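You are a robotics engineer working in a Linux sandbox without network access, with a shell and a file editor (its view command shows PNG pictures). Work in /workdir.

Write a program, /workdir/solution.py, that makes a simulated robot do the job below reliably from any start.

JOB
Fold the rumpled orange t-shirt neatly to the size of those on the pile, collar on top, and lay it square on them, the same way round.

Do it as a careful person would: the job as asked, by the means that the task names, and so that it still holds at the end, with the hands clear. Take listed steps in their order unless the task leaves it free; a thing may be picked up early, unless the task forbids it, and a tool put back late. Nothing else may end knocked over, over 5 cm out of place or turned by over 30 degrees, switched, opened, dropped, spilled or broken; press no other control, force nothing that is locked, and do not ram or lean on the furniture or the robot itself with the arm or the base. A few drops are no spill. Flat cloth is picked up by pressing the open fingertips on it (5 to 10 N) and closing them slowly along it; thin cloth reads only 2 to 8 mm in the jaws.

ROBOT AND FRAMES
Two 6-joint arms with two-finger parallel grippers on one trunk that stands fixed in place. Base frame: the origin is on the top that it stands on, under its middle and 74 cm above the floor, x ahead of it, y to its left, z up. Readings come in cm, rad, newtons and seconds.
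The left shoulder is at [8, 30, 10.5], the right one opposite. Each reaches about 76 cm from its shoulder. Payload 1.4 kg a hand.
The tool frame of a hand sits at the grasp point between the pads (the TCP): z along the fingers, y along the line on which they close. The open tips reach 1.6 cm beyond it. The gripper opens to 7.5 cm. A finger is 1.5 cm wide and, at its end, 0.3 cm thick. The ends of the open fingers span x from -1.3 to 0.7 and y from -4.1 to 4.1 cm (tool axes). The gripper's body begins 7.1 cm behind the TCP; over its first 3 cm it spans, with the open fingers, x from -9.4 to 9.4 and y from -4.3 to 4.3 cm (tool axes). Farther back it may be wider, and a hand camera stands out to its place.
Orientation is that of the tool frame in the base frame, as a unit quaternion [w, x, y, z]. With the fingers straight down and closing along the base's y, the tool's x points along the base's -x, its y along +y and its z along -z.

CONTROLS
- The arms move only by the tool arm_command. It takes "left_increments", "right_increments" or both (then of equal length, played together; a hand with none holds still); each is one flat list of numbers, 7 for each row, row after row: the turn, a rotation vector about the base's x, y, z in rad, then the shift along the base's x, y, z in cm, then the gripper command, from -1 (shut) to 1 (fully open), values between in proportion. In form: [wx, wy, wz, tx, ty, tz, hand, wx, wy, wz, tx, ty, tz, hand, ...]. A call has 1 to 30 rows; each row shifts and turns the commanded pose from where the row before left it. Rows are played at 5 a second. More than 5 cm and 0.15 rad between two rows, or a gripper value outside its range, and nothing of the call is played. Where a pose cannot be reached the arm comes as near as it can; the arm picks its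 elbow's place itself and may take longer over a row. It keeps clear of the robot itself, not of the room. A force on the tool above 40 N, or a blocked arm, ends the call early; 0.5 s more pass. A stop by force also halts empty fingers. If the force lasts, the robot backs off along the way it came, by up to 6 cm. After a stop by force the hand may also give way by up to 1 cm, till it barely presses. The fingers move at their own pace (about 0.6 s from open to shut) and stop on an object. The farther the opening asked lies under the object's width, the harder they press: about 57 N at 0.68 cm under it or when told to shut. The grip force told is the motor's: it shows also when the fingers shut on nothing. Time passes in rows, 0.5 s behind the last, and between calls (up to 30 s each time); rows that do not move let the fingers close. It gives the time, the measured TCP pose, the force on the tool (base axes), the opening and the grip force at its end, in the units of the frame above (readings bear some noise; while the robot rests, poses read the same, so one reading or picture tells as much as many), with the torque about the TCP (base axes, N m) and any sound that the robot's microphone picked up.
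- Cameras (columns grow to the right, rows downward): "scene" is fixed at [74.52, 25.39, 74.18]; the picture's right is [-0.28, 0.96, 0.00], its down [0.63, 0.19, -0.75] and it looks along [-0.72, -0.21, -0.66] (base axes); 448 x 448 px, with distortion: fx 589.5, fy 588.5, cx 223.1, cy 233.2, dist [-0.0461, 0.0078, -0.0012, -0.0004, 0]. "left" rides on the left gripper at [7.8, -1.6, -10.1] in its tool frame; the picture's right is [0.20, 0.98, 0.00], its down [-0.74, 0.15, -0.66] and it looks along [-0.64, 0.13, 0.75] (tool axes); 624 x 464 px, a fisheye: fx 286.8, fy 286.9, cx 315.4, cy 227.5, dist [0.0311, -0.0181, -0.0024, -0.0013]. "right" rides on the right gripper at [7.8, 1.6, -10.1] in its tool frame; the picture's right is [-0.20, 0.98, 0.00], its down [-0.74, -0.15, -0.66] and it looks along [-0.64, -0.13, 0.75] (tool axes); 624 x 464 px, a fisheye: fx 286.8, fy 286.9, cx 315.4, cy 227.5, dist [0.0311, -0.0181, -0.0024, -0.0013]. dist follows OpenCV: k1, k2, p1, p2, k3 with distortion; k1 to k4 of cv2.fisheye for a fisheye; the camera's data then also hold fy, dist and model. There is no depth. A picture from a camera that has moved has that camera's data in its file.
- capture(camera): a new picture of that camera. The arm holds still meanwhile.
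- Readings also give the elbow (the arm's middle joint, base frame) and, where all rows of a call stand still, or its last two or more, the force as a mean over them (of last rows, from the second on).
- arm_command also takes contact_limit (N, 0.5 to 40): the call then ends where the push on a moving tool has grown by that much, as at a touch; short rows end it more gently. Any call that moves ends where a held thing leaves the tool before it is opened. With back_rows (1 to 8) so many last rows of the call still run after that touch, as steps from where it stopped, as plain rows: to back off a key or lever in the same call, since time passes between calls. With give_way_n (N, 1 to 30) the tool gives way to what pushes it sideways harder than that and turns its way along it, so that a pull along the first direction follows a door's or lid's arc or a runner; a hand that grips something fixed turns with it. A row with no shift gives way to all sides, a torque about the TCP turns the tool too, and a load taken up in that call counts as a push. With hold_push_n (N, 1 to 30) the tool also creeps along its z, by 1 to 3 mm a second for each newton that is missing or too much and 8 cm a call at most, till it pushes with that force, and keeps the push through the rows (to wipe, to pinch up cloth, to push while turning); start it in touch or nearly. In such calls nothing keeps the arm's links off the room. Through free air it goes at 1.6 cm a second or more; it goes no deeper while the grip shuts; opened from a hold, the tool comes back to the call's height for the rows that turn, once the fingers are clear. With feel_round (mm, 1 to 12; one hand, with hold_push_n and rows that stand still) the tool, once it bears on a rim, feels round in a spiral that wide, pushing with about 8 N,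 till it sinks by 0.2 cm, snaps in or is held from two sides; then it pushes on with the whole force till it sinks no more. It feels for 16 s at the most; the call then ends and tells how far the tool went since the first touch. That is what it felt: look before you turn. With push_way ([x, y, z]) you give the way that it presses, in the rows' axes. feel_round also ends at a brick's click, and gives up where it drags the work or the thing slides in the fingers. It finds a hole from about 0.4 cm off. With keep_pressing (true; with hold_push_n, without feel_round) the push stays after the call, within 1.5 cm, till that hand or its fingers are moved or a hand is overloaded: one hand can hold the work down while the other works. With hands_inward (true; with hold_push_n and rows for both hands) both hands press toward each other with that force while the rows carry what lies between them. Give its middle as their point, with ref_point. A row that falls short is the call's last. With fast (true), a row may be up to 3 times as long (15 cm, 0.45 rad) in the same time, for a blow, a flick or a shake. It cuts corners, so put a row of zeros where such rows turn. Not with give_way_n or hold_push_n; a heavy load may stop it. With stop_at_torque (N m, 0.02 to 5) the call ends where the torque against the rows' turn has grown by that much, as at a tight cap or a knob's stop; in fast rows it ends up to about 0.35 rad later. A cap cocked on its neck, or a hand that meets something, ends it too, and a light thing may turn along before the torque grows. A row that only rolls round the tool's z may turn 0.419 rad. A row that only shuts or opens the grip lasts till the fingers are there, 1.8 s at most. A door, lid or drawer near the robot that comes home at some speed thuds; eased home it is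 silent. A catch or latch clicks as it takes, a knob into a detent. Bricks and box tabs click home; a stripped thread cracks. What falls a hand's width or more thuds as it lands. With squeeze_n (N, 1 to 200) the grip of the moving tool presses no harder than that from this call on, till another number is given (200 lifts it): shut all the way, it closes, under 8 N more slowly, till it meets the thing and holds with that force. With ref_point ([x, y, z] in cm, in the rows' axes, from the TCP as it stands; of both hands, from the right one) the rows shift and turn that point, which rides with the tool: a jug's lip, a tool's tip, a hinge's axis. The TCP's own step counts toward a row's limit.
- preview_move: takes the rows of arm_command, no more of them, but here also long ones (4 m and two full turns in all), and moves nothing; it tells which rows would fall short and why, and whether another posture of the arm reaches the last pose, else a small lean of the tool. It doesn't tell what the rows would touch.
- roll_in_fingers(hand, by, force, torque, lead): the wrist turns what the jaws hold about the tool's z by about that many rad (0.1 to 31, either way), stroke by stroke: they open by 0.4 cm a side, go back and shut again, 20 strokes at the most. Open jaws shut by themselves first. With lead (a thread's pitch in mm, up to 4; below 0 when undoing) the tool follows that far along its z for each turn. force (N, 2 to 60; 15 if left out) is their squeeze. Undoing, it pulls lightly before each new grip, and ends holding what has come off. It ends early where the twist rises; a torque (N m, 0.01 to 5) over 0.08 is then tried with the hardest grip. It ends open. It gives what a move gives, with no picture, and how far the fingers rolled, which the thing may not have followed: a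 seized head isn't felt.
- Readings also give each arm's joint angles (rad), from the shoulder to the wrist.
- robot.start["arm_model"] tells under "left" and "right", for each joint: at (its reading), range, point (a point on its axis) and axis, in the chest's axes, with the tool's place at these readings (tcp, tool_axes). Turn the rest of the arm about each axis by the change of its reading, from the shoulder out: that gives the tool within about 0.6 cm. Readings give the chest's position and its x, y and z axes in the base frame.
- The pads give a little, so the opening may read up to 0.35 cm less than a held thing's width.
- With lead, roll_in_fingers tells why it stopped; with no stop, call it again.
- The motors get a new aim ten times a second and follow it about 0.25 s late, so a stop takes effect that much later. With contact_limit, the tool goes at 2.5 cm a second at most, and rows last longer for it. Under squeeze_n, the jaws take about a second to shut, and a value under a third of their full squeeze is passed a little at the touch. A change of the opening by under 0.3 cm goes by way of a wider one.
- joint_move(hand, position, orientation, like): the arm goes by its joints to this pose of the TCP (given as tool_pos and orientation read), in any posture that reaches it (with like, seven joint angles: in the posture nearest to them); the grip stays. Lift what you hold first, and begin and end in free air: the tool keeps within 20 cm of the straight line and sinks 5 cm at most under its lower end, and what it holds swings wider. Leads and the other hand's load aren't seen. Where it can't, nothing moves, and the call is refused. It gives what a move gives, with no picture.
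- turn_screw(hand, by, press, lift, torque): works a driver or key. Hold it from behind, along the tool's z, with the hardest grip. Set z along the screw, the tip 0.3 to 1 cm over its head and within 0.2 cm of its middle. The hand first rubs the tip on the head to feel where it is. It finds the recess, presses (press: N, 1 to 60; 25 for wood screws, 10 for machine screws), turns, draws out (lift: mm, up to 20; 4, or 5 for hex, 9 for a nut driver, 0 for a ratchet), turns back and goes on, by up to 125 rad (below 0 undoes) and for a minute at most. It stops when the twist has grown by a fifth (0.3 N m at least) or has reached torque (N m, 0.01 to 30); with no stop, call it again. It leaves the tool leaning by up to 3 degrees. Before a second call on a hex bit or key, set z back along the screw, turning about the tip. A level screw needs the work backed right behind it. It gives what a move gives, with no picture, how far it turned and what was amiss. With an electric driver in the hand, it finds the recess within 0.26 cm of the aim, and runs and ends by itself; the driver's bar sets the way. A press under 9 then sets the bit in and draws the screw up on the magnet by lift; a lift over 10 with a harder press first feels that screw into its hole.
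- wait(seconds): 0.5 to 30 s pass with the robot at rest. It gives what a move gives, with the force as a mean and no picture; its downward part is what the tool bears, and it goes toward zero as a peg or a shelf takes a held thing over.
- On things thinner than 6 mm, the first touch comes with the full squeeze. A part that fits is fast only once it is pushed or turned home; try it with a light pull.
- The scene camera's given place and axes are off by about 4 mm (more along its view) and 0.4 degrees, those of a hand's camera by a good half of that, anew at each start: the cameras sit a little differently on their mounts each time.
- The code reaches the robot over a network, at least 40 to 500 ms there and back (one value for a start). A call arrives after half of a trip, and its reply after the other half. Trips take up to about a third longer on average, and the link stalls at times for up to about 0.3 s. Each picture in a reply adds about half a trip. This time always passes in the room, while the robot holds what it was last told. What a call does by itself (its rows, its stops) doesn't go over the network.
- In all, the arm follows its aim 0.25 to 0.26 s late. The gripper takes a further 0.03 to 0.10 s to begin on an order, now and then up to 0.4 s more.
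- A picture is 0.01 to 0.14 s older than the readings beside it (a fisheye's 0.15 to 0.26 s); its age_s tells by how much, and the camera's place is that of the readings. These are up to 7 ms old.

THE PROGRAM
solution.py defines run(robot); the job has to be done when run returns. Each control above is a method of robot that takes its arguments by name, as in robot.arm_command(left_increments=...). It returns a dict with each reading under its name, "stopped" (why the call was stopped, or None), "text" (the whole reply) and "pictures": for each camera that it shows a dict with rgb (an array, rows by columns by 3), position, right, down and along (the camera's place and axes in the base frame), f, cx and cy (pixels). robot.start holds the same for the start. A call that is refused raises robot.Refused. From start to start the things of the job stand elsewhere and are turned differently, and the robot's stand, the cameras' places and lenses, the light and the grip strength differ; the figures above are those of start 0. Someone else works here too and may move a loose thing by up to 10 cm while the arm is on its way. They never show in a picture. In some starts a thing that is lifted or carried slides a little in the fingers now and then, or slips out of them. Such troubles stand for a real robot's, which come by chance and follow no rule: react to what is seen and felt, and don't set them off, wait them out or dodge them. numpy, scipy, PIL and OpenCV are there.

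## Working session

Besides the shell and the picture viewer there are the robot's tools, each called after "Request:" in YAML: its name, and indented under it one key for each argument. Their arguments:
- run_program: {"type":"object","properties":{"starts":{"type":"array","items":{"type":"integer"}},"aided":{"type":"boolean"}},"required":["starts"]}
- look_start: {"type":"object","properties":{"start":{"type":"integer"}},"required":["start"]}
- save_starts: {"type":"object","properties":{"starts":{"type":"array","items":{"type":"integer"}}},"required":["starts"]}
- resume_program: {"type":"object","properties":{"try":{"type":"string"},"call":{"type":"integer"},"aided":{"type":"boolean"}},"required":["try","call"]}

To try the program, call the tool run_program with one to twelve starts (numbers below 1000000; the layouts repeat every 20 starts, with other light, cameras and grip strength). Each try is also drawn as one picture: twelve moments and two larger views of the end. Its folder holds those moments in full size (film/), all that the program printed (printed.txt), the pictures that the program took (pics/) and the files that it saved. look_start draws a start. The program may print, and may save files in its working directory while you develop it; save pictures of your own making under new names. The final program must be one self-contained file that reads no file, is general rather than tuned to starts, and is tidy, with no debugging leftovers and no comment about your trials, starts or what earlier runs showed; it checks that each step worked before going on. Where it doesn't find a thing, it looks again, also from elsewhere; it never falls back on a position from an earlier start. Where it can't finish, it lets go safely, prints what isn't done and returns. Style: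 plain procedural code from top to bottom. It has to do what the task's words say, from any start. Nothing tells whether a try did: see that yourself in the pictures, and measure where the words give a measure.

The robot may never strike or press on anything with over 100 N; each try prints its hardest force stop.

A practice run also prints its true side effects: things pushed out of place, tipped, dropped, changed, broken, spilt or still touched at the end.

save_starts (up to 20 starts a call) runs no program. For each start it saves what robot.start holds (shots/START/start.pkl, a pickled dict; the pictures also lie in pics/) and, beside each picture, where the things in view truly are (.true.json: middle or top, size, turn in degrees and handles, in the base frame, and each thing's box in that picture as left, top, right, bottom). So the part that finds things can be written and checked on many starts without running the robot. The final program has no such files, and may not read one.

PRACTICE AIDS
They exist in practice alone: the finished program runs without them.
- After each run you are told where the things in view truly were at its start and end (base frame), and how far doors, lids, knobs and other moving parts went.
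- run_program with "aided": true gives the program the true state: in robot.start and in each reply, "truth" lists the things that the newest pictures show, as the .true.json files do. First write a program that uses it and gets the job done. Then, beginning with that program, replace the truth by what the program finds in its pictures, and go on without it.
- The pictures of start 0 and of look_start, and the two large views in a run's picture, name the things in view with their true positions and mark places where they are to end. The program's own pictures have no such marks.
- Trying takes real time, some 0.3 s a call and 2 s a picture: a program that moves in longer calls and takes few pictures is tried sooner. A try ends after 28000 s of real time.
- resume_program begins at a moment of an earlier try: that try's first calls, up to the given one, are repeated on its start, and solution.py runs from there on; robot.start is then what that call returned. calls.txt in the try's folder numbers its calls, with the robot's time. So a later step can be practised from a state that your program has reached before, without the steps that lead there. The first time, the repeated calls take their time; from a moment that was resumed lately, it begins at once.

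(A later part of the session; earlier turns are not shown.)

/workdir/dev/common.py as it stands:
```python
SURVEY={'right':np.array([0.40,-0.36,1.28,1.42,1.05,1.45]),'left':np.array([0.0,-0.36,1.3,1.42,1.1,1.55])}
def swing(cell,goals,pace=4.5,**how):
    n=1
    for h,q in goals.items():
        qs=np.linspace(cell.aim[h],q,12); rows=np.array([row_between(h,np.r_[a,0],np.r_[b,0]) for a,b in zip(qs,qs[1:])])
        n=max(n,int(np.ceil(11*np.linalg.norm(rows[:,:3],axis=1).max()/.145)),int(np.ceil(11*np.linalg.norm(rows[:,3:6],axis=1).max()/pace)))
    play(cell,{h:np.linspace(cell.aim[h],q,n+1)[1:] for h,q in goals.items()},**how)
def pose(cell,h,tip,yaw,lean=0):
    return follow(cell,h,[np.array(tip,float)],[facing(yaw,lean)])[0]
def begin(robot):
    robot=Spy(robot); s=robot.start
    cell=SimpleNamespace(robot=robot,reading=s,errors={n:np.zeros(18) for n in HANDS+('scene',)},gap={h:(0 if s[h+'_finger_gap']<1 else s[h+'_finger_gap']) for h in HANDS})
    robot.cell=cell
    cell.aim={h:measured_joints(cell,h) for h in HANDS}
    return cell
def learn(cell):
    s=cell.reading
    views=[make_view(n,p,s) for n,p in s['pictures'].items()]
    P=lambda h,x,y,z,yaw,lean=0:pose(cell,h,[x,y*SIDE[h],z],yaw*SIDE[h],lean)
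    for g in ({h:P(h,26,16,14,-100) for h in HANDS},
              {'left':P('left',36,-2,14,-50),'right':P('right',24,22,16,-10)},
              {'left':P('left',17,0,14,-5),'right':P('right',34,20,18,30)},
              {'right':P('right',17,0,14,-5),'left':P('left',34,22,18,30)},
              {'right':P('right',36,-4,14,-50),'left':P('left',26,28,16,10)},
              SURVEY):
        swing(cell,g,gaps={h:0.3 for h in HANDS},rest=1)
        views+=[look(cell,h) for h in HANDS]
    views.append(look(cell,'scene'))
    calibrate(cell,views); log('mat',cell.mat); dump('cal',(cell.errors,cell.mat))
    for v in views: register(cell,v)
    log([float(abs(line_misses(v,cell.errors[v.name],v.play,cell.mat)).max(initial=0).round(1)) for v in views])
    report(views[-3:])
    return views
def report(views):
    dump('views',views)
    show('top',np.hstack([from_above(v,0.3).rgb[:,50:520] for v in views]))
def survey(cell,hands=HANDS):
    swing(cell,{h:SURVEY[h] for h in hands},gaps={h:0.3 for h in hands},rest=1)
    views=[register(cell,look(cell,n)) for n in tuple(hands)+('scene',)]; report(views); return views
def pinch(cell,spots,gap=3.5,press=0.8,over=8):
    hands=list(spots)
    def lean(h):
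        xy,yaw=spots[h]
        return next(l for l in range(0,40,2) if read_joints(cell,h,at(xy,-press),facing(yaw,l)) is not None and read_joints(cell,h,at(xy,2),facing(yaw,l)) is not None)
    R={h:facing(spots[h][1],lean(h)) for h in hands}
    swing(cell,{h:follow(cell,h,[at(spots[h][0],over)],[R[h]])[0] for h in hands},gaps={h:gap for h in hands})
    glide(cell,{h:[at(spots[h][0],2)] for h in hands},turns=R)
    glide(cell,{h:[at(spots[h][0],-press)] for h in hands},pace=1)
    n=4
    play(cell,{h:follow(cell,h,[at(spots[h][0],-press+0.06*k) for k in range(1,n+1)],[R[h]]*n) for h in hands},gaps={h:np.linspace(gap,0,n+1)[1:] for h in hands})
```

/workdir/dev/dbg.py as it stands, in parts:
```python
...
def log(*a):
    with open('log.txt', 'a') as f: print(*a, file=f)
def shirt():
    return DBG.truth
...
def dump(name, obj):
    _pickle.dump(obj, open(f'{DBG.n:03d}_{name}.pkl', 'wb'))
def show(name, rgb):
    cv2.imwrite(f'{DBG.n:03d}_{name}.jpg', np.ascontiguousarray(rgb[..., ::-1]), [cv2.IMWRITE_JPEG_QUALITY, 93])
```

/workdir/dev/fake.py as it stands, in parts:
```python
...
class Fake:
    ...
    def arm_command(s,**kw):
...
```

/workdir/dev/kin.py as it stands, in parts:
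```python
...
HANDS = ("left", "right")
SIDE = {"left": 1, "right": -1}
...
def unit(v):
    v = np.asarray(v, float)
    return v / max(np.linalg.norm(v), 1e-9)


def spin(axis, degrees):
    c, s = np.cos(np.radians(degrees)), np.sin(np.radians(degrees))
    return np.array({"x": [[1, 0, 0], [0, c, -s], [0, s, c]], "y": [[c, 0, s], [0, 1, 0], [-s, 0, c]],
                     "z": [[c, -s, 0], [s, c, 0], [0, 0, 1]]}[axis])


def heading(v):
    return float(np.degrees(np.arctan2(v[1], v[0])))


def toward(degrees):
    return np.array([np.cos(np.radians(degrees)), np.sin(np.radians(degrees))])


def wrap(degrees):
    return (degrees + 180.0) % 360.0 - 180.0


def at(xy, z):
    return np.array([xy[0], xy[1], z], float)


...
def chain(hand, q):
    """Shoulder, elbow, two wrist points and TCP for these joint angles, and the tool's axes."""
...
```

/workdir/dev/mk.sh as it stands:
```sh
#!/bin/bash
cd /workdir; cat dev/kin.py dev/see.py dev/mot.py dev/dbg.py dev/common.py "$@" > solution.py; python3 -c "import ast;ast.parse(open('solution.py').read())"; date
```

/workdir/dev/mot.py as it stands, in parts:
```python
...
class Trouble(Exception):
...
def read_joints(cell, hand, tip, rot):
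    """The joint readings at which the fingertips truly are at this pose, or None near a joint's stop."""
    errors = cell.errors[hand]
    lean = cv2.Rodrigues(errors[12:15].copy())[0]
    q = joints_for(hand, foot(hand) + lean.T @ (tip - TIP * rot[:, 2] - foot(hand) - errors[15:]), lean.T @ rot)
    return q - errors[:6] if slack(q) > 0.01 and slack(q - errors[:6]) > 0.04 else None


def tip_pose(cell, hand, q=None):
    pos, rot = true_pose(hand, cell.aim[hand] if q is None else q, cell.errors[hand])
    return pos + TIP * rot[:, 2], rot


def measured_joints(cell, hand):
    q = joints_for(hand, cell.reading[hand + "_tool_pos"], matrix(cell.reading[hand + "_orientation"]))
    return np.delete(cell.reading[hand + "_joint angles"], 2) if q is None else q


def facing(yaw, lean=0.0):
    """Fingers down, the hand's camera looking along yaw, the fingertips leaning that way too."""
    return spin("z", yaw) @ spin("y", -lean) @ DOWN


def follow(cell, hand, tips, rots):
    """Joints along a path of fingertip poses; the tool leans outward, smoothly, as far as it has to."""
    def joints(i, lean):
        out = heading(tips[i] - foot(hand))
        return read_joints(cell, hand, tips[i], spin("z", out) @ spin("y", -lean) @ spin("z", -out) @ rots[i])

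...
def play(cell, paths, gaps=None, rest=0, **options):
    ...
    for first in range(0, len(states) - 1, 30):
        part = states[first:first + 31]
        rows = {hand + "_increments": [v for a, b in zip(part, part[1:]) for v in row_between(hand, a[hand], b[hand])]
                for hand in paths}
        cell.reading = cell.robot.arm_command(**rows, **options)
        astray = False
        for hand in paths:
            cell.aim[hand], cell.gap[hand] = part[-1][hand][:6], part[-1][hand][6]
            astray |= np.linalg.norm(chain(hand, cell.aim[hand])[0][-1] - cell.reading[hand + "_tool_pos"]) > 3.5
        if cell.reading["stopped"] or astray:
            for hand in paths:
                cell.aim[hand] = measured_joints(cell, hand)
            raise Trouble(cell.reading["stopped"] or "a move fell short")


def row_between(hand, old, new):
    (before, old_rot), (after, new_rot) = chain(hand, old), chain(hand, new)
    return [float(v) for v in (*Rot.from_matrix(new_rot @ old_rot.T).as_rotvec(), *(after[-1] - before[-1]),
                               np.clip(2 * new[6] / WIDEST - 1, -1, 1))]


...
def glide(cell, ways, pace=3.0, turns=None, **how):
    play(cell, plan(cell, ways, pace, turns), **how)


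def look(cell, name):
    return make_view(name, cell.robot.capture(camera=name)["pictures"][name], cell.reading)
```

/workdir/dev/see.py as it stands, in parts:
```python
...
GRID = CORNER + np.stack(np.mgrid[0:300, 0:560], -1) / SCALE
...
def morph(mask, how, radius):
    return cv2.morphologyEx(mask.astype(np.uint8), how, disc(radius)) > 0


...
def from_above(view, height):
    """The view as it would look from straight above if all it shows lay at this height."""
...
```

```bash
cd /workdir; ls runs/007_start0 runs/007_start0/*/ | head -80; cat runs/007_start0/log.txt | cut -c1-420 | tail -32; cat dev/fake.py dev/mont.py
```

```text
runs/007_start0:
019_cal.pkl
019_top.jpg
019_views.pkl
029_top.jpg
029_views.pkl
045_top.jpg
045_views.pkl
calls.txt
film
film.png
log.txt
pics
printed.txt
solution.py

runs/007_start0/film/:
00_0s.png
01_7s.png
02_19s.png
03_19s.png
04_32s.png
05_33s.png
06_38s.png
07_43s.png
08_51s.png
09_56s.png
10_64s.png
11_64s.png

runs/007_start0/pics/:
000_left.json
000_left.png
000_right.json
000_right.png
000_scene.json
000_scene.png
002_left.json
002_left.png
003_right.json
003_right.png
006_left.json
006_left.png
007_right.json
007_right.png
009_left.json
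009_left.png
010_right.json
010_right.png
013_left.json
013_left.png
014_right.json
014_right.png
016_left.json
016_left.png
017_right.json
017_right.png
020_left.json
020_left.png
021_right.json
021_right.png
022_scene.json
022_scene.png
030_scene.json
030_scene.png
034_right.json
034_right.png
035_scene.json
035_scene.png
043_scene.json
043_scene.png
044_left.json
044_left.png
045_right.json
045_right.png
053_left.json
053_left.png
054_right.json
054_right.png
055_scene.json
# 16 t 18.7 real 33 rows 15  | l tip [30.4 18.  38.5] err [ 0.2  0.2 -0.5] F [-0. -1. -2.] gap 0.4 | r tip [22.6 -8.9 40. ] err [0.2 0.2 0.2] F [0. 2. 4.] gap 0.33
# 17 cap left {'centre': [25.4, 13.1, 2.4], 'corners': [[36.2, 8.4, 0.1], [23.4, 25.1, 2.7], [14.5, 20.0, 1.2], [25.6, 2.4, 1.1]], 'top_z': 6.8, 'own_corners': [[24.1, 15.8, 0.1], [23.4, 13.4, 0.1], [28.8, 8.8, 0.1], [17.2, 12.9, 0.7]], 'lies_open': 0.23, 'neck': [31.3, 14.5, 1.0]}
# 18 cap right {'centre': [25.4, 13.1, 2.4], 'corners': [[36.2, 8.4, 0.1], [23.4, 25.1, 2.7], [14.5, 20.0, 1.2], [25.6, 2.4, 1.1]], 'top_z': 6.8, 'own_corners': [[24.1, 15.8, 0.1], [23.4, 13.4, 0.1], [28.8, 8.8, 0.1], [17.2, 12.9, 0.7]], 'lies_open': 0.23, 'neck': [31.3, 14.5, 1.0]}
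# 19 cap scene {'centre': [25.4, 13.1, 2.4], 'corners': [[36.2, 8.4, 0.1], [23.4, 25.1, 2.7], [14.5, 20.0, 1.2], [25.6, 2.4, 1.1]], 'top_z': 6.8, 'own_corners': [[24.1, 15.8, 0.1], [23.4, 13.4, 0.1], [28.8, 8.8, 0.1], [17.2, 12.9, 0.7]], 'lies_open': 0.23, 'neck': [31.3, 14.5, 1.0]}
mat [43.36 42.13  4.61 15.85 -0.05]
[0.2, 0.3, 0.2, 0.4, 0.5, 0.2, 0.4, 0.4, 0.2, 0.2, 0.2, 0.1, 0.2, 0.6, 0.2, 0.1]
# 20 t 23.4 real 47 rows 14  | l tip [18.3 15.9 10.4] err [ 0.1 -0.1  0.4] F [0. 2. 1.] gap 3.5
# 21 t 24.6 real 51 rows 3  | l tip [18.4 15.7  2.5] err [ 0.1 -0.3  0.5] F [1. 1. 2.] gap 3.5
# 22 t 25.9 real 63 rows 3  | l tip [18.3 15.7  0.2] err [ 0.  -0.3  1. ] F [0. 1. 9.] gap 3.5
# 23 t 28.1 real 90 rows 4  | l tip [18.2 15.4  0.1] err [-0.  -0.6  0.7] F [ 1. -1.  6.] gap 0.36
# 24 t 32.5 real 129 rows 18  | l tip [31.7 -4.7 51. ] err [-0.4  0.2 -0.9] F [-0.  2. -5.] gap 0.33
# 25 cap scene {'centre': [31.6, -5.3, 28.6], 'corners': [[35.3, 4.5, 17.3], [28.3, 5.4, 12.0], [24.8, -9.8, 17.1], [37.9, -12.7, 27.7]], 'top_z': 52.9, 'own_corners': [[35.8, -6.7, 20.9], [28.7, 1.6, 7.0], [32.1, -9.7, 9.6], [30.5, -6.4, 49.8]], 'lies_open': 0.13, 'neck': [35.2, -11.7, 32.4]}
# 26 t 36.7 real 162 rows 17  | l tip [29.  37.7  6.4] err [-0.  -0.4  0.4] F [-0. -0.  2.] gap 0.33
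# 27 t 37.7 real 170 rows 2  | r tip [22.3 -8.7 40.3] err [0.1 0.2 0.1] F [-1.  0.  2.] gap 0.33
# 28 cap right {'centre': [29.4, 16.4, 2.2], 'corners': [[31.0, 37.4, 3.9], [26.5, 39.4, 5.6], [20.5, 1.4, 0.9], [27.0, -4.8, 0.5]], 'top_z': 7.9, 'own_corners': [[31.7, 7.6, 3.4], [29.9, 11.1, 0.1], [27.7, -4.1, 0.7], [26.9, 38.0, 4.9]], 'lies_open': 0.33, 'neck': [33.5, 17.1, 4.3]}
# 29 cap scene {'centre': [29.4, 16.4, 2.2], 'corners': [[31.0, 37.4, 3.9], [26.5, 39.4, 5.6], [20.5, 1.4, 0.9], [27.0, -4.8, 0.5]], 'top_z': 7.9, 'own_corners': [[31.7, 7.6, 3.4], [29.9, 11.1, 0.1], [27.7, -4.1, 0.7], [26.9, 38.0, 4.9]], 'lies_open': 0.33, 'neck': [33.5, 17.1, 4.3]}
# 30 t 42.0 real 203 rows 16  | r tip [28.1 -2.2  8.6] err [-0.1 -0.   0.6] F [-0. -0.  1.] gap 3.53
# 31 t 43.3 real 210 rows 3  | r tip [28.4 -1.9  2.8] err [0.1 0.2 0.8] F [-0.  0.  2.] gap 3.53
# 32 t 44.5 real 220 rows 3  | r tip [28.3 -1.9  0.3] err [0.1 0.2 1.1] F [2. 1. 8.] gap 3.53
# 33 t 46.4 real 236 rows 4  | r tip [28.1 -1.8  0.3] err [-0.1  0.3  0.9] F [1. 0. 5.] gap 0.33
# 34 t 50.5 real 265 rows 17  | l tip [49.8 34.6 39.7] err [-0.2 -0.4 -0.3] F [-1. -1.  1.] gap 0.33 | r tip [49.7 -8.1 39.4] err [-0.3  0.7 -0.6] F [2. 3. 3.] gap 0.33
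# 35 cap scene {'centre': [50.0, 14.0, 30.2], 'corners': [[49.0, -10.6, 37.8], [51.2, 34.7, 36.3], [47.6, 36.0, 39.6], [48.0, -10.0, 36.8]], 'top_z': 42.8, 'own_corners': [[52.6, 30.5, 10.3], [49.0, 1.8, 8.7], [48.7, -9.4, 38.3], [48.5, 34.7, 37.7]], 'lies_open': 0.18, 'neck': [55.2, 11.6, 36.4]}
# 36 cap left {'centre': [50.2, 14.0, 30.2], 'corners': [[49.0, -10.6, 37.8], [51.2, 34.7, 36.3], [47.6, 36.0, 39.6], [48.0, -10.0, 36.8]], 'top_z': 42.8, 'own_corners': [[52.5, 30.6, 10.3], [50.3, 1.8, 8.7], [48.7, -9.4, 38.3], [48.5, 34.7, 37.7]], 'lies_open': 0.18, 'neck': [55.1, 11.6, 36.1]}
# 37 cap right {'centre': [50.1, 14.0, 30.2], 'corners': [[49.0, -10.6, 37.8], [51.2, 34.7, 36.3], [47.6, 36.0, 39.6], [48.0, -10.0, 36.8]], 'top_z': 42.8, 'own_corners': [[51.1, 30.7, 10.2], [50.7, 1.8, 8.7], [48.7, -9.4, 38.3], [48.5, 34.7, 37.7]], 'lies_open': 0.18, 'neck': [55.2, 11.6, 36.3]}
# 38 t 54.9 real 302 rows 15  | l tip [21.6 34.9  5. ] err [ 0.6 -0.3 -0.1] F [ 3. -1.  1.] gap 0.33 | r tip [21.6 -8.2  5.1] err [0.6 0.7 0. ] F [4. 5. 1.] gap 0.33
# 39 t 55.9 real 309 rows 2  | l tip [20.6 34.9  1.3] err [ 0.6 -0.2  0.2] F [ 2. -2.  1.] gap 0.33 | r tip [20.6 -8.3  1.6] err [0.6 0.5 0.6] F [ 2. -0.  2.] gap 0.33
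# 40 t 57.0 real 317 rows 2  | l tip [20.2 34.9  1.2] err [ 0.2 -0.2 -0.1] F [ 2. -0. -2.] gap 4.03 | r tip [20.3 -8.7  1.6] err [0.3 0.1 0.3] F [ 1. -2.  1.] gap 4.03
# 41 t 58.2 real 324 rows 3  | l tip [21.6 35.   8.9] err [-0.4 -0.1 -0.1] F [-3.  0. -2.] gap 4.03 | r tip [21.7 -9.   8.6] err [-0.3 -0.1 -0.4] F [-2. -1. -2.] gap 4.03
# 42 t 63.3 real 330 rows 22  | l tip [29.4 18.1 40.2] err [ 0.   0.3 -0.1] F [-1.  0. -3.] gap 0.26 | r tip [22.5 -8.7 39.9] err [ 0.3  0.2 -0.3] F [-2.  2. -3.] gap 0.23
# 43 cap left {'centre': [29.3, 14.2, 0.3], 'corners': [[45.9, -0.7, -0.8], [47.0, 30.4, -3.8], [17.5, 36.1, 0.7], [19.0, -9.8, 0.5]], 'top_z': 3.3, 'own_corners': [[47.0, 30.4, -3.8], [47.1, 1.0, -4.5], [20.0, -9.6, 1.5], [18.1, 34.8, 0.1]], 'lies_open': 0.66, 'neck': [27.8, 12.5, 0.6]}
# 44 cap right {'centre': [29.3, 14.2, 0.3], 'corners': [[45.9, -0.7, -0.8], [47.0, 30.4, -3.8], [17.5, 36.1, 0.7], [19.0, -9.8, 0.5]], 'top_z': 3.3, 'own_corners': [[47.0, 30.4, -3.8], [47.1, 1.0, -4.5], [20.0, -9.6, 1.5], [18.1, 34.8, 0.1]], 'lies_open': 0.66, 'neck': [27.8, 12.5, 0.6]}
# 45 cap scene {'centre': [29.3, 14.2, 0.3], 'corners': [[45.9, -0.7, -0.8], [47.0, 30.4, -3.8], [17.5, 36.1, 0.7], [19.0, -9.8, 0.5]], 'top_z': 3.3, 'own_corners': [[47.0, 30.4, -3.8], [47.1, 1.0, -4.5], [20.0, -9.6, 1.5], [18.1, 34.8, 0.1]], 'lies_open': 0.66, 'neck': [27.8, 12.5, 0.6]}
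"""Kinematic stand-in for dry runs: catches crashes and unreachable poses before a real try."""
import sys,os,pickle,json,copy
src=open('/workdir/solution.py').read(); os.makedirs('/tmp/dry',exist_ok=True); os.chdir('/tmp/dry'); os.system('rm -f /tmp/dry/*')
exec(compile(src,'/workdir/solution.py','exec'))
class Fake:
    class Refused(Exception): pass
    def __init__(s,i):
        s.start=pickle.load(open(f'/workdir/shots/{i}/start.pkl','rb')); s.truth=json.load(open(f'/workdir/shots/{i}/pics/000_scene.true.json'))['things']
        s.sh=[x for x in s.truth if x['name'].startswith('folded')][0]['centre'][1]+27.5
        s.P={h:[np.array(s.start[h+'_tool_pos']),matrix(s.start[h+'_orientation']),1] for h in HANDS}; s.t=0; s.m={}; s.rays={}
        for n,p in s.start['pictures'].items():
            pos,R=s.P[n][:2] if n in HANDS else (np.zeros(3),np.eye(3))
            s.m[n]=(R.T@(p['position']-pos),R.T@np.array([p['right'],p['down'],p['along']]).T)
            H,W=p['rgb'].shape[:2]; s.rays[n]=rays(p,np.stack(np.mgrid[0:H,0:W][::-1],-1)).reshape(H,W,3)
        s.tex=np.zeros(GRID.shape[:2]+(3,),'u1'); s.tex[:]=(170,128,88); X,Y=GRID[...,0],GRID[...,1]-s.sh
        s.tex[(X>-5)&(X<43)&(Y>-16)&(Y<42)]=(70,100,80); s.tex[(X>44)|(Y<-43)]=(140,130,120)
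        s.tex[(abs(X-28.5)<11.5)&(abs(Y+27.5)<9.5)]=(190,103,48); s.bare=s.tex.copy()
        c=s.truth[0]['centre']; s.tex[np.hypot(X-c[0],Y+s.sh-c[1])<10]=(190,103,48)
        s.start['pictures']={n:s.capture(n)['pictures'][n] for n in s.m}; s.start['truth']=s.truth
    def capture(s,camera):
        pos,R=s.P[camera][:2] if camera in HANDS else (np.zeros(3),np.eye(3)); o=pos+R@s.m[camera][0]; A=R@s.m[camera][1]
        d=s.rays[camera]@A.T; P=o+d*(o[2]/np.maximum(-d[...,2],1e-3))[...,None]; px=pixel(P).astype('f4')
        p=dict(s.start['pictures'][camera]); p.update(position=o,right=A[:,0],down=A[:,1],along=A[:,2],rgb=cv2.remap(s.tex,px[...,1],px[...,0],cv2.INTER_LINEAR,borderValue=(140,130,120)))
        return dict(pictures={camera:p},truth=s.truth,text='',stopped=None)
    def arm_command(s,**kw):
        for h in HANDS:
            rows=np.reshape(kw.get(h+'_increments',[]),(-1,7)); assert len(rows)<=30
            for r in rows:
                assert np.linalg.norm(r[:3])<=.15 and np.linalg.norm(r[3:6])<=5 and abs(r[6])<=1
                s.P[h]=[s.P[h][0]+r[3:6],Rot.from_rotvec(r[:3]).as_matrix()@s.P[h][1],r[6]]
                if slack(joints_for(h,*s.P[h][:2]))<0: print('LIMIT',DBG.n,h,joints_for(h,*s.P[h][:2]))
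            if len(rows): n=len(rows)
        s.t+=n*.2+.8; r=dict(stopped=None,text='',clock=round(s.t,1),pictures={})
        for h in HANDS:
            r.update({h+'_tool_pos':s.P[h][0].copy(),h+'_orientation':np.roll(Rot.from_matrix(s.P[h][1]).as_quat(),1),h+'_ft_force':[0,0,0],h+'_finger_gap':round(max(.26,(s.P[h][2]+1)*3.75),2),h+'_grip_force':10})
        return r
if __name__=='__main__':
    for i in sys.argv[1:]: DBG.n=0; f=Fake(int(i)); run(f); print(i,'ok',round(f.t),'s',DBG.n,'calls')
import sys,cv2,numpy as np,os
def mont(files,out,cols=3,w=520):
    ims=[]
    for f in files:
        im=cv2.imread(f) if isinstance(f,str) else f
        im=cv2.resize(im,(w,int(im.shape[0]*w/im.shape[1])),interpolation=cv2.INTER_AREA if w<im.shape[1] else cv2.INTER_CUBIC)
        if isinstance(f,str):
            p=f.split('/'); lab=(p[1].split('_start')[-1]+' ' if len(p)>2 else '')+os.path.basename(f)[:-4]
            cv2.putText(im,lab,(4,14),0,.45,(255,255,0),1)
        ims.append(im)
    rows=[]
    for i in range(0,len(ims),cols):
        r=ims[i:i+cols]; h=max(x.shape[0] for x in r)
        r=[np.pad(x,((0,h-x.shape[0]),(0,0),(0,0))) for x in r]+[np.zeros((h,w,3),'u1')]*(cols-len(r))
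        rows.append(np.hstack(r))
    cv2.imwrite(out,np.vstack(rows))
if __name__=='__main__': mont(sys.argv[3:],'pics/t.png',int(sys.argv[1]),int(sys.argv[2]))
```

View /workdir/runs/007_start0/045_top.jpg

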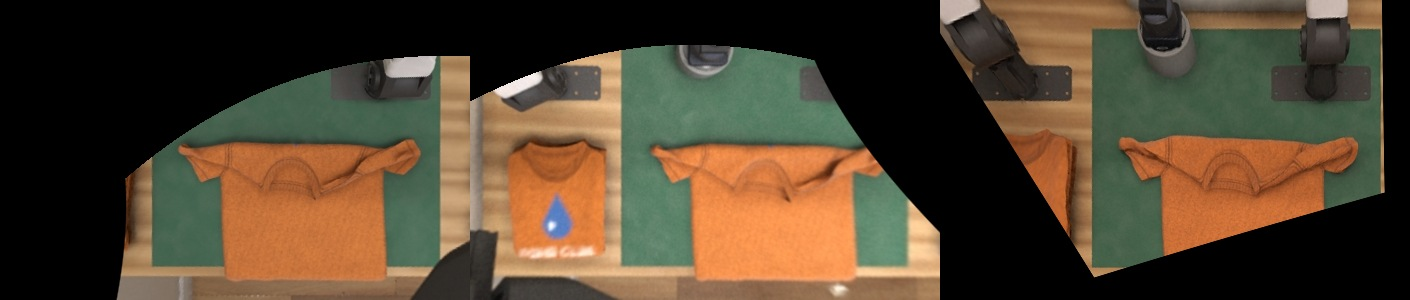

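View /workdir/start0/pics/000_scene.png

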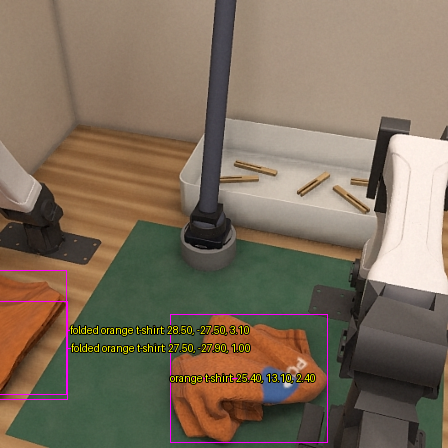

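```bash
cd /workdir; python3 dev/mont.py 2 760 runs/007_start0/film/04_32s.png runs/007_start0/film/07_43s.png runs/007_start0/film/08_51s.png runs/007_start0/film/09_56s.png
```

```text
(no output)
```

View /workdir/pics/t.png

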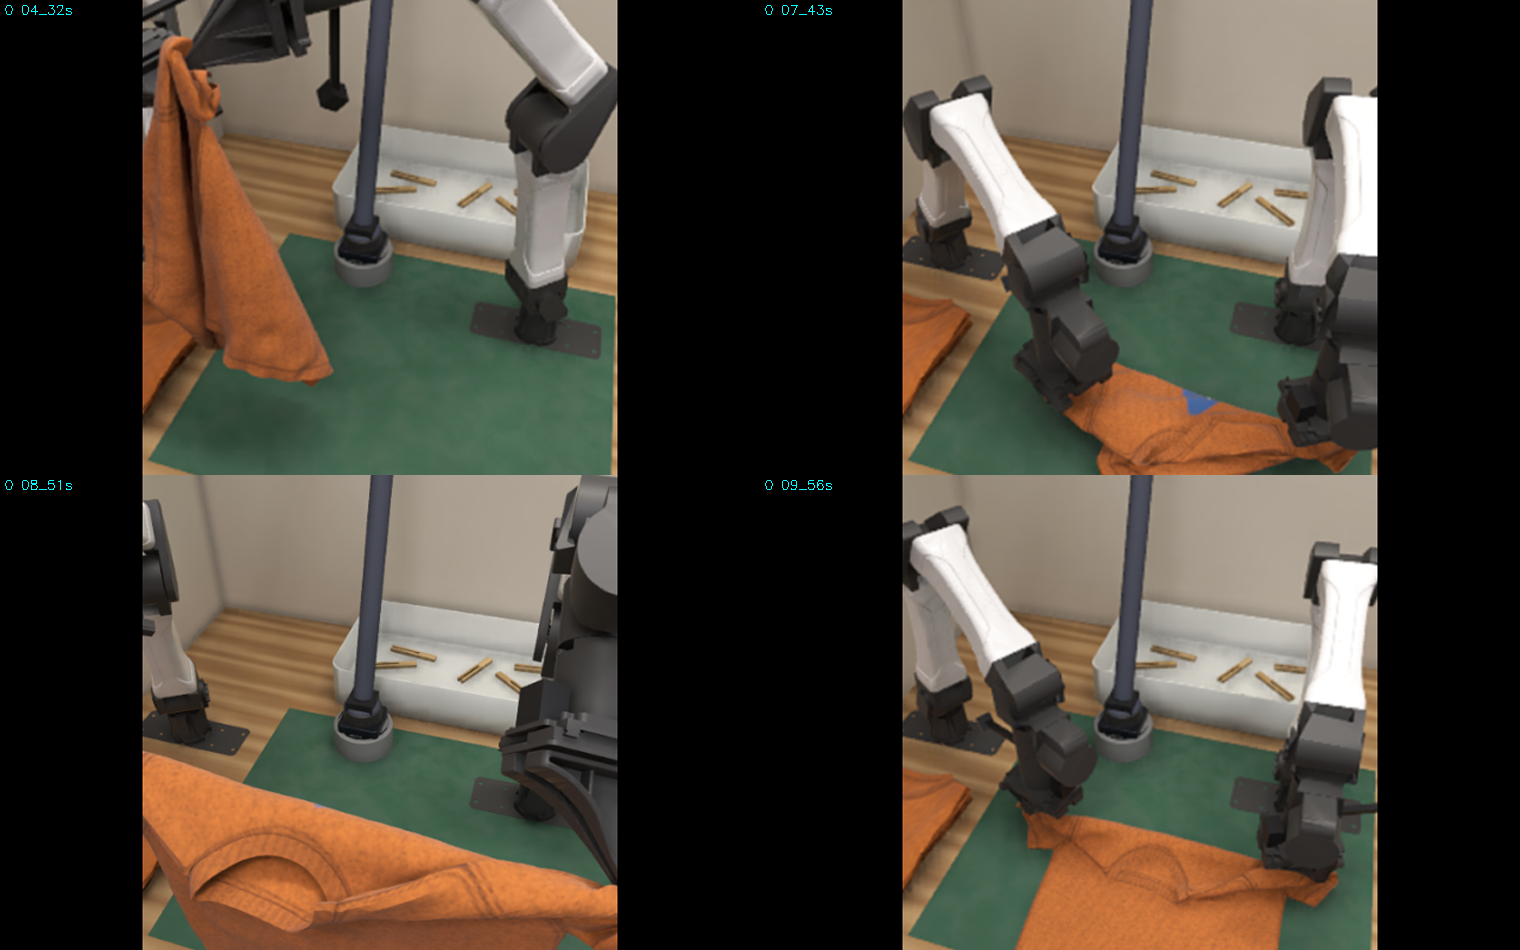

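```bash
cd /workdir; python3 - <<'E'
import re
s=open('dev/mot.py').read()
s=s.replace('''cell.reading[hand + "_tool_pos"]) > 3.5''','''cell.reading[hand + "_tool_pos"]) > 5''')
s+='''

def balls(hand, q):
    """Middles and radii of balls that cover an arm: shoulder and upper arm first, hand and camera last."""
    points, rot = chain(hand, q)
    middles = np.vstack([np.linspace(points[0], points[1], 6), np.linspace(points[1], points[2], 6)[1:], points[3],
                         points[4] + np.array([[-2, 0, -13], [0, 0, -8.5], [0, 0, -3.5], [7.8, 0, -10.1]]) @ rot.T])
    return middles, np.array([5, 4.2, 4.2, 4.2, 4.5, 5.5, 4.5, 4.2, 4.2, 4.2, 4.5, 4.5, 4.8, 4.5, 2.2, 3.0])


def clearance(cell, joints):
    """The least room (cm) between the arms in these postures and the table, pile, wall, mast and each other."""
    arms = {hand: balls(hand, joints.get(hand, cell.aim[hand])) for hand in HANDS}
    (left, left_size), (right, right_size) = arms.values()
    room = [(np.linalg.norm(left[:, None] - right, axis=2) - left_size[:, None] - right_size).min()]
    for middles, size in (arms[hand] for hand in joints):
        beside_pile = np.maximum(abs(middles - at(cell.pile, 0)) - [12, 10, 4.5], 0)
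        room += [(np.linalg.norm(middles[11:, None] - middles[:4], axis=2) - size[11:, None] - size[:4]).min(),
                 (np.hypot(middles[:, 0], middles[:, 1]) - size - np.where(middles[:, 2] < 14, 5, 2)).min(),
                 (middles[:, 2] - size + 1).min(), (np.linalg.norm(beside_pile, axis=1) - size + 1).min(),
                 (middles[1:, 1] - size[1:] - cell.wall).min()]
    return min(room)


def sweep(cell, goals, pace=4.5):
    """Joint paths that go straight to these postures."""
    steps = 1
    for hand, goal in goals.items():
        path = np.c_[np.linspace(cell.aim[hand], goal, 12), np.zeros(12)]
        rows = 11 * np.array([row_between(hand, a, b) for a, b in zip(path, path[1:])])
        steps = max(steps, np.linalg.norm(rows[:, :3], axis=1).max() / 0.145,
                    np.linalg.norm(rows[:, 3:6], axis=1).max() / pace)
    return {hand: np.linspace(cell.aim[hand], goal, int(np.ceil(steps)) + 1)[1:] for hand, goal in goals.items()}


def room_along(cell, paths):
    return min(clearance(cell, dict(zip(paths, joints))) for joints in zip(*paths.values()))
'''
open('dev/mot.py','w').write(s)
s=open('dev/common.py').read()
a=s.index('def swing'); b=s.index('def pose')
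s=s[:a]+'''HOME={'left':np.array([-0.15,0.0,1.3,1.42,1.57,0.5]),'right':np.array([0.05,0.0,1.3,1.42,1.57,0.5])}
def swing(cell,goals,**how):
    paths=sweep(cell,goals)
    if room_along(cell,paths)<min(0.5,clearance(cell,goals)-.1,clearance(cell,{h:cell.aim[h] for h in goals})-.1):
        log('detour',room_along(cell,paths))
        play(cell,sweep(cell,{h:HOME[h] for h in goals})); paths=sweep(cell,goals)
    play(cell,paths,**how)
_play=play
def play(cell,paths,**how):
    r=room_along(cell,paths)
    if r<1: log('ROOM',round(r,1))
    _play(cell,paths,**how)
'''+s[b:]
s=s.replace("    robot.cell=cell\n","    robot.cell=cell; cell.pile=np.array([28.5,-27.5]); cell.wall=-43\n")
s=s.replace("log('mat',cell.mat); dump('cal',(cell.errors,cell.mat))","log('mat',cell.mat); dump('cal',(cell.errors,cell.mat)); cell.pile=np.array([28.5,-cell.mat[3]-11.5]); cell.wall=-cell.mat[3]-27")
s=s[:s.index('def pinch')]
s=s.replace("    show('top',np.hstack([from_above(v,0.3).rgb[:,50:520] for v in views]))","    show('top',fuse(views).rgb[:,50:520])")
s+='''
def fuse(views,height=0.3):
    tops=[from_above(v,height) for v in views]
    vote=sum(t.sharp**2*t.seen*(1.0*(t.orange|t.blue)-(t.mat|t.wood)) for t in tops)
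    w=[t.sharp**6*t.seen*(1e-3+(t.orange|t.blue|t.mat|t.wood))+1e-12 for t in tops]
    rgb=(sum(x[...,None]*t.rgb for x,t in zip(w,tops))/sum(w)[...,None]).astype('u1')
    return SimpleNamespace(vote=vote,rgb=rgb)
def cloth_mask(cell,views):
    m=morph(fuse(views).vote>0,cv2.MORPH_OPEN,0.4)&(GRID[...,1]>-cell.mat[3]-1)&(GRID[...,0]<cell.mat[0]+4)
    lab,n=ndi.label(morph(m,cv2.MORPH_CLOSE,0.6))
    return ndi.binary_fill_holes(lab==1+np.argmax(np.bincount(lab.ravel(),minlength=2)[1:]))
def grasp(cell,h,xy,yaws,others=None):
    best=None
    for k,yaw in enumerate(yaws):
        for lean in sorted(range(-24,41,4),key=abs):
            R=facing(yaw,lean); qs=[read_joints(cell,h,at(xy,z),R) for z in (-0.8,3)]
            if any(q is None for q in qs): continue
            room=min(clearance(cell,{**(others or {}),h:q}) for q in qs)
            cost=abs(lean)+0.2*abs(wrap(yaw-yaws[0]))+10*max(0,2-room)
            if room>0 and (best is None or cost<best[0]): best=(cost,R,yaw,lean,room)
    log('grasp',h,xy,best and best[2:])
    return best and best[1]
def around(yaw,span=180): return yaw+np.array(sorted(range(-span,span+1,15),key=abs))
def pinch(cell,spots,gap=3.5,press=0.8,over=8):
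    hands=list(spots); R={h:spots[h][1] for h in hands}
    swing(cell,{h:follow(cell,h,[at(spots[h][0],over)],[R[h]])[0] for h in hands},gaps={h:gap for h in hands})
    zs=[over-3,3,1.5,0.5,-press/2,-press,-press]+[-press+0.06*k for k in range(1,5)]
    play(cell,{h:follow(cell,h,[at(spots[h][0],z) for z in zs],[R[h]]*len(zs)) for h in hands},gaps={h:np.r_[[gap]*7,np.linspace(gap,0,5)[1:]] for h in hands})
def tip(cell,h): return tip_pose(cell,h)[0]
def real(cell,h): return tip_pose(cell,h,measured_joints(cell,h))[0]
def let_go(cell,hands,gap=3.5,up=9):
    glide(cell,{h:[tip(cell,h)+[0,0,.3]] for h in hands},pace=.16,gaps={h:gap for h in hands})
    glide(cell,{h:[tip(cell,h)+[0,0,up]] for h in hands})
def stretch(cell):
    span=lambda:np.linalg.norm(real(cell,'left')-real(cell,'right'))
    for k in range(9):
        glide(cell,{h:[tip(cell,h)+[0,2*SIDE[h],0]] for h in HANDS})
        lag=np.linalg.norm(tip(cell,'left')-tip(cell,'right'))-span(); log('span',span(),lag)
        if lag>2.8 or span()>56: break
    return span()
'''
open('dev/common.py','w').write(s)
E
cat > dev/e4.py <<'E'

def oc(): return np.array(shirt()['own_corners'])
def hoist(cell,yc,z,turns):
    d=np.linalg.norm(tip(cell,'left')-tip(cell,'right'))/2-1
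    glide(cell,{h:[tip(cell,h)+[0,0,8],(tip(cell,h)+[48,yc+d*SIDE[h],2*z-14])/2,[53,yc+d*SIDE[h],z]] for h in HANDS},pace=4,turns=turns)
    return stretch(cell)/2
def run(robot):
    cell=begin(robot); learn(cell); y0=-cell.mat[3]
    c=oc(); a=heading(c[2]-c[3])+24
    p=c[3,:2]+spin('z',a)[:2,:2]@[1.3,3.0]
    R=grasp(cell,'right',p,around(a+50),{'left':HOME['left']})
    if R is not None:
        swing(cell,{'left':HOME['left']})
        pinch(cell,{'right':(p,R)},over=10)
        glide(cell,{'right':[at(p+[3,0],12),[28,8,30],[36,12,50]]},pace=4,turns={'right':facing(50)})
        first,second='right','left'
    else:
        swing(cell,{'right':HOME['right']})
        pinch(cell,{'left':(p,grasp(cell,'left',p,around(a-10)))},over=10)
        glide(cell,{'left':[at(p+[3,0],12),[26,8,30],[34,-2,52]]},pace=4,turns={'left':facing(-50)})
        first,second='left','right'
    cell.robot.arm_command(**{first+'_increments':sum([[0,0,0,0,0,dz,-1] for dz in (-12,12,-12,12,0,0,0)],[])},fast=True)
    look(cell,'scene')
    if first=='left': glide(cell,{'left':[[33,-2,42],[31,10,25],[29,24,12],[29,35,6]]},pace=4,turns={'left':facing(-60)})
    else: glide(cell,{'right':[[35,12,42],[32,0,25],[30,-12,14],[29,-22,10]]},pace=4,turns={'right':facing(60)})
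    survey(cell,[second])
    c=oc(); n=np.array(shirt()['neck'])
    p=c[2,:2]+1.5*unit(n[:2]-c[2,:2])
    pinch(cell,{second:(p,grasp(cell,second,p,around(-60*SIDE[second])))})
    T={h:facing(-60*SIDE[h]) for h in HANDS}
    yc=y0+24
    d=hoist(cell,yc,38,T)
    glide(cell,{h:[[x,yc+d*SIDE[h],z] for x,z in ((53,37),(50,18),(44,9),(28,6))] for h in HANDS},pace=4,turns=T)
    u=toward(80); e=np.array([13,y0+3 if y0>-20 else -16])
    glide(cell,{'right':[at(e,3)],'left':[at(e+2*d*u,3)]},pace=3,turns={'right':facing(70),'left':facing(-70)})
    let_go(cell,HANDS)
    survey(cell)
    c=oc(); n=np.array(shirt()['neck'])
    s=c[2+np.argmin(c[2:,1]),:2]; k=np.argmin(c[:2,1]); hc=c[k,:2]; v=unit(c[1-k,:2]-hc); w=np.array([-v[1],v[0]])
    hp=hc+1.3*v+1.3*w; sp=s+1.8*unit(n[:2]-s)
    Rr=grasp(cell,'right',sp,around(30),{'left':HOME['left']})
    Rl=grasp(cell,'left',hp,around(-90),{'right':HOME['right']})
    pinch(cell,{'left':(hp,Rl),'right':(sp,Rr)})
    T={'left':facing(-40),'right':facing(90)}
    yc=y0+27
    d=hoist(cell,yc,44,T)
    look(cell,'scene')
    glide(cell,{h:[[x,yc+d*SIDE[h],z] for x,z in ((54,43),(52,18),(46,9),(30,5))] for h in HANDS},pace=4,turns=T)
    u=toward(77); e=np.array([14,yc-d])
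    glide(cell,{'right':[at(e,2)],'left':[at(e+2*d*u,2)]},pace=3,turns={'right':facing(70),'left':facing(-50)})
    let_go(cell,HANDS)
    survey(cell)
E
dev/mk.sh dev/e4.py; python3 dev/fake.py 0 ; grep -v '^#' /tmp/dry/log.txt; python3 dev/fake.py 13 5; grep -v '^#' /tmp/dry/log.txt
```

```text
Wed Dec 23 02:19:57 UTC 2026
mat [42.89 41.9   4.9  15.91  0.  ]
[0.0, 0.0, 0.0, 0.0, 0.1, 0.0, 0.0, 0.0, 0.0, 0.0, 0.0, 0.0, 0.0, 0.1, 0.0, 0.0]
grasp right [18.26 15.99] (np.float64(54.53413299164758), 8, np.float64(3.058052069568414))
mat [42.9  41.91  4.89 15.89 -0.01]
[0.0, 0.0, 0.0, 0.0, 0.1, 0.0, 0.0, 0.0, 0.0, 0.0, 0.0, 0.0, 0.0, 0.0, 0.0, 0.0]
grasp right [ 8.3 11. ] (np.float64(4.942650549988265), 0, np.float64(2.3355107129659327))Traceback (most recent call last):
  File "/workdir/dev/fake.py", line 38, in <module>
    for i in sys.argv[1:]: DBG.n=0; f=Fake(int(i)); run(f); print(i,'ok',round(f.t),'s',DBG.n,'calls')
                                                    ~~~^^^
  File "/workdir/solution.py", line 592, in run
    cell.robot.arm_command(**{first+'_increments':sum([[0,0,0,0,0,dz,-1] for dz in (-12,12,-12,12,0,0,0)],[])},fast=True)
    ~~~~~~~~~~~~~~~~~~~~~~^^^^^^^^^^^^^^^^^^^^^^^^^^^^^^^^^^^^^^^^^^^^^^^^^^^^^^^^^^^^^^^^^^^^^^^^^^^^^^^^^^^^^^^^^^^^^^^
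  File "/workdir/solution.py", line 472, in arm_command
    DBG.n += 1; r = self.robot.arm_command(**kw); s = ''
                    ~~~~~~~~~~~~~~~~~~~~~~^^^^^^
  File "/workdir/dev/fake.py", line 29, in arm_command
    assert np.linalg.norm(r[:3])<=.15 and np.linalg.norm(r[3:6])<=5 and abs(r[6])<=1
           ^^^^^^^^^^^^^^^^^^^^^^^^^^^^^^^^^^^^^^^^^^^^^^^^^^^^^^^^^^^^^^^^^^^^^^^^^
AssertionError
Traceback (most recent call last):
  File "/workdir/dev/fake.py", line 38, in <module>
    for i in sys.argv[1:]: DBG.n=0; f=Fake(int(i)); run(f); print(i,'ok',round(f.t),'s',DBG.n,'calls')
                                                    ~~~^^^
  File "/workdir/solution.py", line 592, in run
    cell.robot.arm_command(**{first+'_increments':sum([[0,0,0,0,0,dz,-1] for dz in (-12,12,-12,12,0,0,0)],[])},fast=True)
    ~~~~~~~~~~~~~~~~~~~~~~^^^^^^^^^^^^^^^^^^^^^^^^^^^^^^^^^^^^^^^^^^^^^^^^^^^^^^^^^^^^^^^^^^^^^^^^^^^^^^^^^^^^^^^^^^^^^^^
  File "/workdir/solution.py", line 472, in arm_command
    DBG.n += 1; r = self.robot.arm_command(**kw); s = ''
                    ~~~~~~~~~~~~~~~~~~~~~~^^^^^^
  File "/workdir/dev/fake.py", line 29, in arm_command
    assert np.linalg.norm(r[:3])<=.15 and np.linalg.norm(r[3:6])<=5 and abs(r[6])<=1
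           ^^^^^^^^^^^^^^^^^^^^^^^^^^^^^^^^^^^^^^^^^^^^^^^^^^^^^^^^^^^^^^^^^^^^^^^^^
AssertionError
```

```bash
cd /workdir; sed -i 's/assert np.linalg.norm(r\[:3\])<=.15 and np.linalg.norm(r\[3:6\])<=5 and/k=3 if kw.get("fast") else 1; assert np.linalg.norm(r[:3])<=.15*k and np.linalg.norm(r[3:6])<=5*k and/' dev/fake.py
sed -i 's/    if R is not None:/    if R is not None and p[0]>13:/' dev/e4.py
python3 - <<'E'
import json,numpy as np
for i in range(20):
    t=json.load(open(f'/workdir/shots/{i}/pics/000_scene.true.json'))['things']
    s=[x for x in t if x['name']=='orange t-shirt']; p=[x for x in t if x['name'].startswith('folded')]
    print(i,s and s[0]['centre'],s and s[0]['own_corners'][3],p and p[0]['centre'])
E
dev/mk.sh dev/e4.py; python3 dev/fake.py 0 2>&1 | tail -3; grep -v '^#' /tmp/dry/log.txt|grep -v span; python3 dev/fake.py 13 2>&1 | tail -3; grep -v '^#' /tmp/dry/log.txt|grep -v span
```

```text
0 [25.4, 13.1, 2.4] [17.2, 12.9, 0.7] [28.5, -27.5, 3.1]
1 [23.8, 15.3, 2.4] [15.7, 16.7, 0.7] [28.5, -27.5, 3.1]
2 [20.2, 0.4, 2.4] [11.9, 0.6, 0.7] [28.5, -32.5, 3.1]
3 [18.0, 8.2, 2.4] [9.8, 8.8, 0.7] [28.5, -27.5, 3.1]
4 [22.2, 9.4, 2.4] [14.4, 12.1, 0.7] [28.5, -27.5, 3.1]
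5 [22.0, -0.4, 2.4] [15.1, 4.0, 0.7] [28.5, -37.5, 3.1]
6 [20.4, 6.3, 2.4] [13.6, 10.9, 0.7] [28.5, -37.5, 3.1]
7 [27.7, 9.4, 2.4] [20.9, 14.1, 0.7] [28.5, -27.5, 3.1]
8 [19.4, 8.9, 2.4] [11.3, 7.0, 0.7] [28.5, -27.5, 3.1]
9 [19.3, 6.8, 2.4] [11.7, 9.9, 0.7] [28.5, -27.5, 3.1]
10 [22.6, 0.1, 2.4] [15.9, 4.8, 0.7] [28.5, -37.5, 3.1]
11 [19.2, 9.7, 2.4] [11.1, 8.2, 0.7] [28.5, -27.5, 3.1]
12 [23.7, 10.6, 2.4] [15.6, 9.1, 0.7] [28.5, -27.5, 3.1]
13 [15.3, 7.5, 2.4] [7.0, 8.0, 0.7] [28.5, -27.5, 3.1]
14 [24.0, 6.7, 2.4] [16.6, 10.4, 0.7] [28.5, -32.5, 3.1]
15 [21.3, 11.5, 2.4] [13.1, 12.1, 0.7] [28.5, -32.5, 3.1]
16 [19.7, 10.6, 2.4] [12.6, 14.8, 0.7] [28.5, -27.5, 3.1]
17 [18.0, 8.5, 2.4] [9.8, 8.4, 0.7] [28.5, -27.5, 3.1]
18 [20.9, 11.1, 2.4] [13.3, 14.4, 0.7] [28.5, -32.5, 3.1]
19 [20.2, 7.3, 2.4] [13.3, 11.7, 0.7] [28.5, -27.5, 3.1]
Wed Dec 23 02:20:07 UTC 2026
0 ok 104 s 68 calls
mat [42.89 41.9   4.9  15.91  0.  ]
[0.0, 0.0, 0.0, 0.0, 0.1, 0.0, 0.0, 0.0, 0.0, 0.0, 0.0, 0.0, 0.0, 0.1, 0.0, 0.0]
grasp right [18.26 15.99] (np.float64(54.53413299164758), 8, np.float64(3.058052069568414))
grasp left [29.4  10.17] (np.int64(-60), 0, np.float64(3.0959451317350917))
grasp right [29.52 10.45] (np.int64(30), 4, np.float64(3.095787029618857))
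grasp left [22.52 15.01] (np.int64(-90), 0, np.float64(3.094574110286419))
ROOM -1.8
ROOM -1.6
ROOM -3.0
13 ok 105 s 69 calls
mat [42.9  41.91  4.89 15.89 -0.01]
[0.0, 0.0, 0.0, 0.0, 0.1, 0.0, 0.0, 0.0, 0.0, 0.0, 0.0, 0.0, 0.0, 0.0, 0.0, 0.0]
grasp right [ 8.3 11. ] (np.float64(4.942650549988265), 0, np.float64(2.3355107129659327))
grasp left [ 8.3 11. ] (np.float64(-10.057349450011735), 0, np.float64(3.104145545043056))
grasp right [18.96  4.29] (np.int64(60), 0, np.float64(3.1082804700770668))
grasp right [19.11  4.55] (np.int64(30), 0, np.float64(3.108466042062071))
grasp left [12.44  9.67] (np.int64(-90), 0, np.float64(3.104379544336852))
detour -1.255512229249475
ROOM -0.9
ROOM -0.9
ROOM -2.3
```

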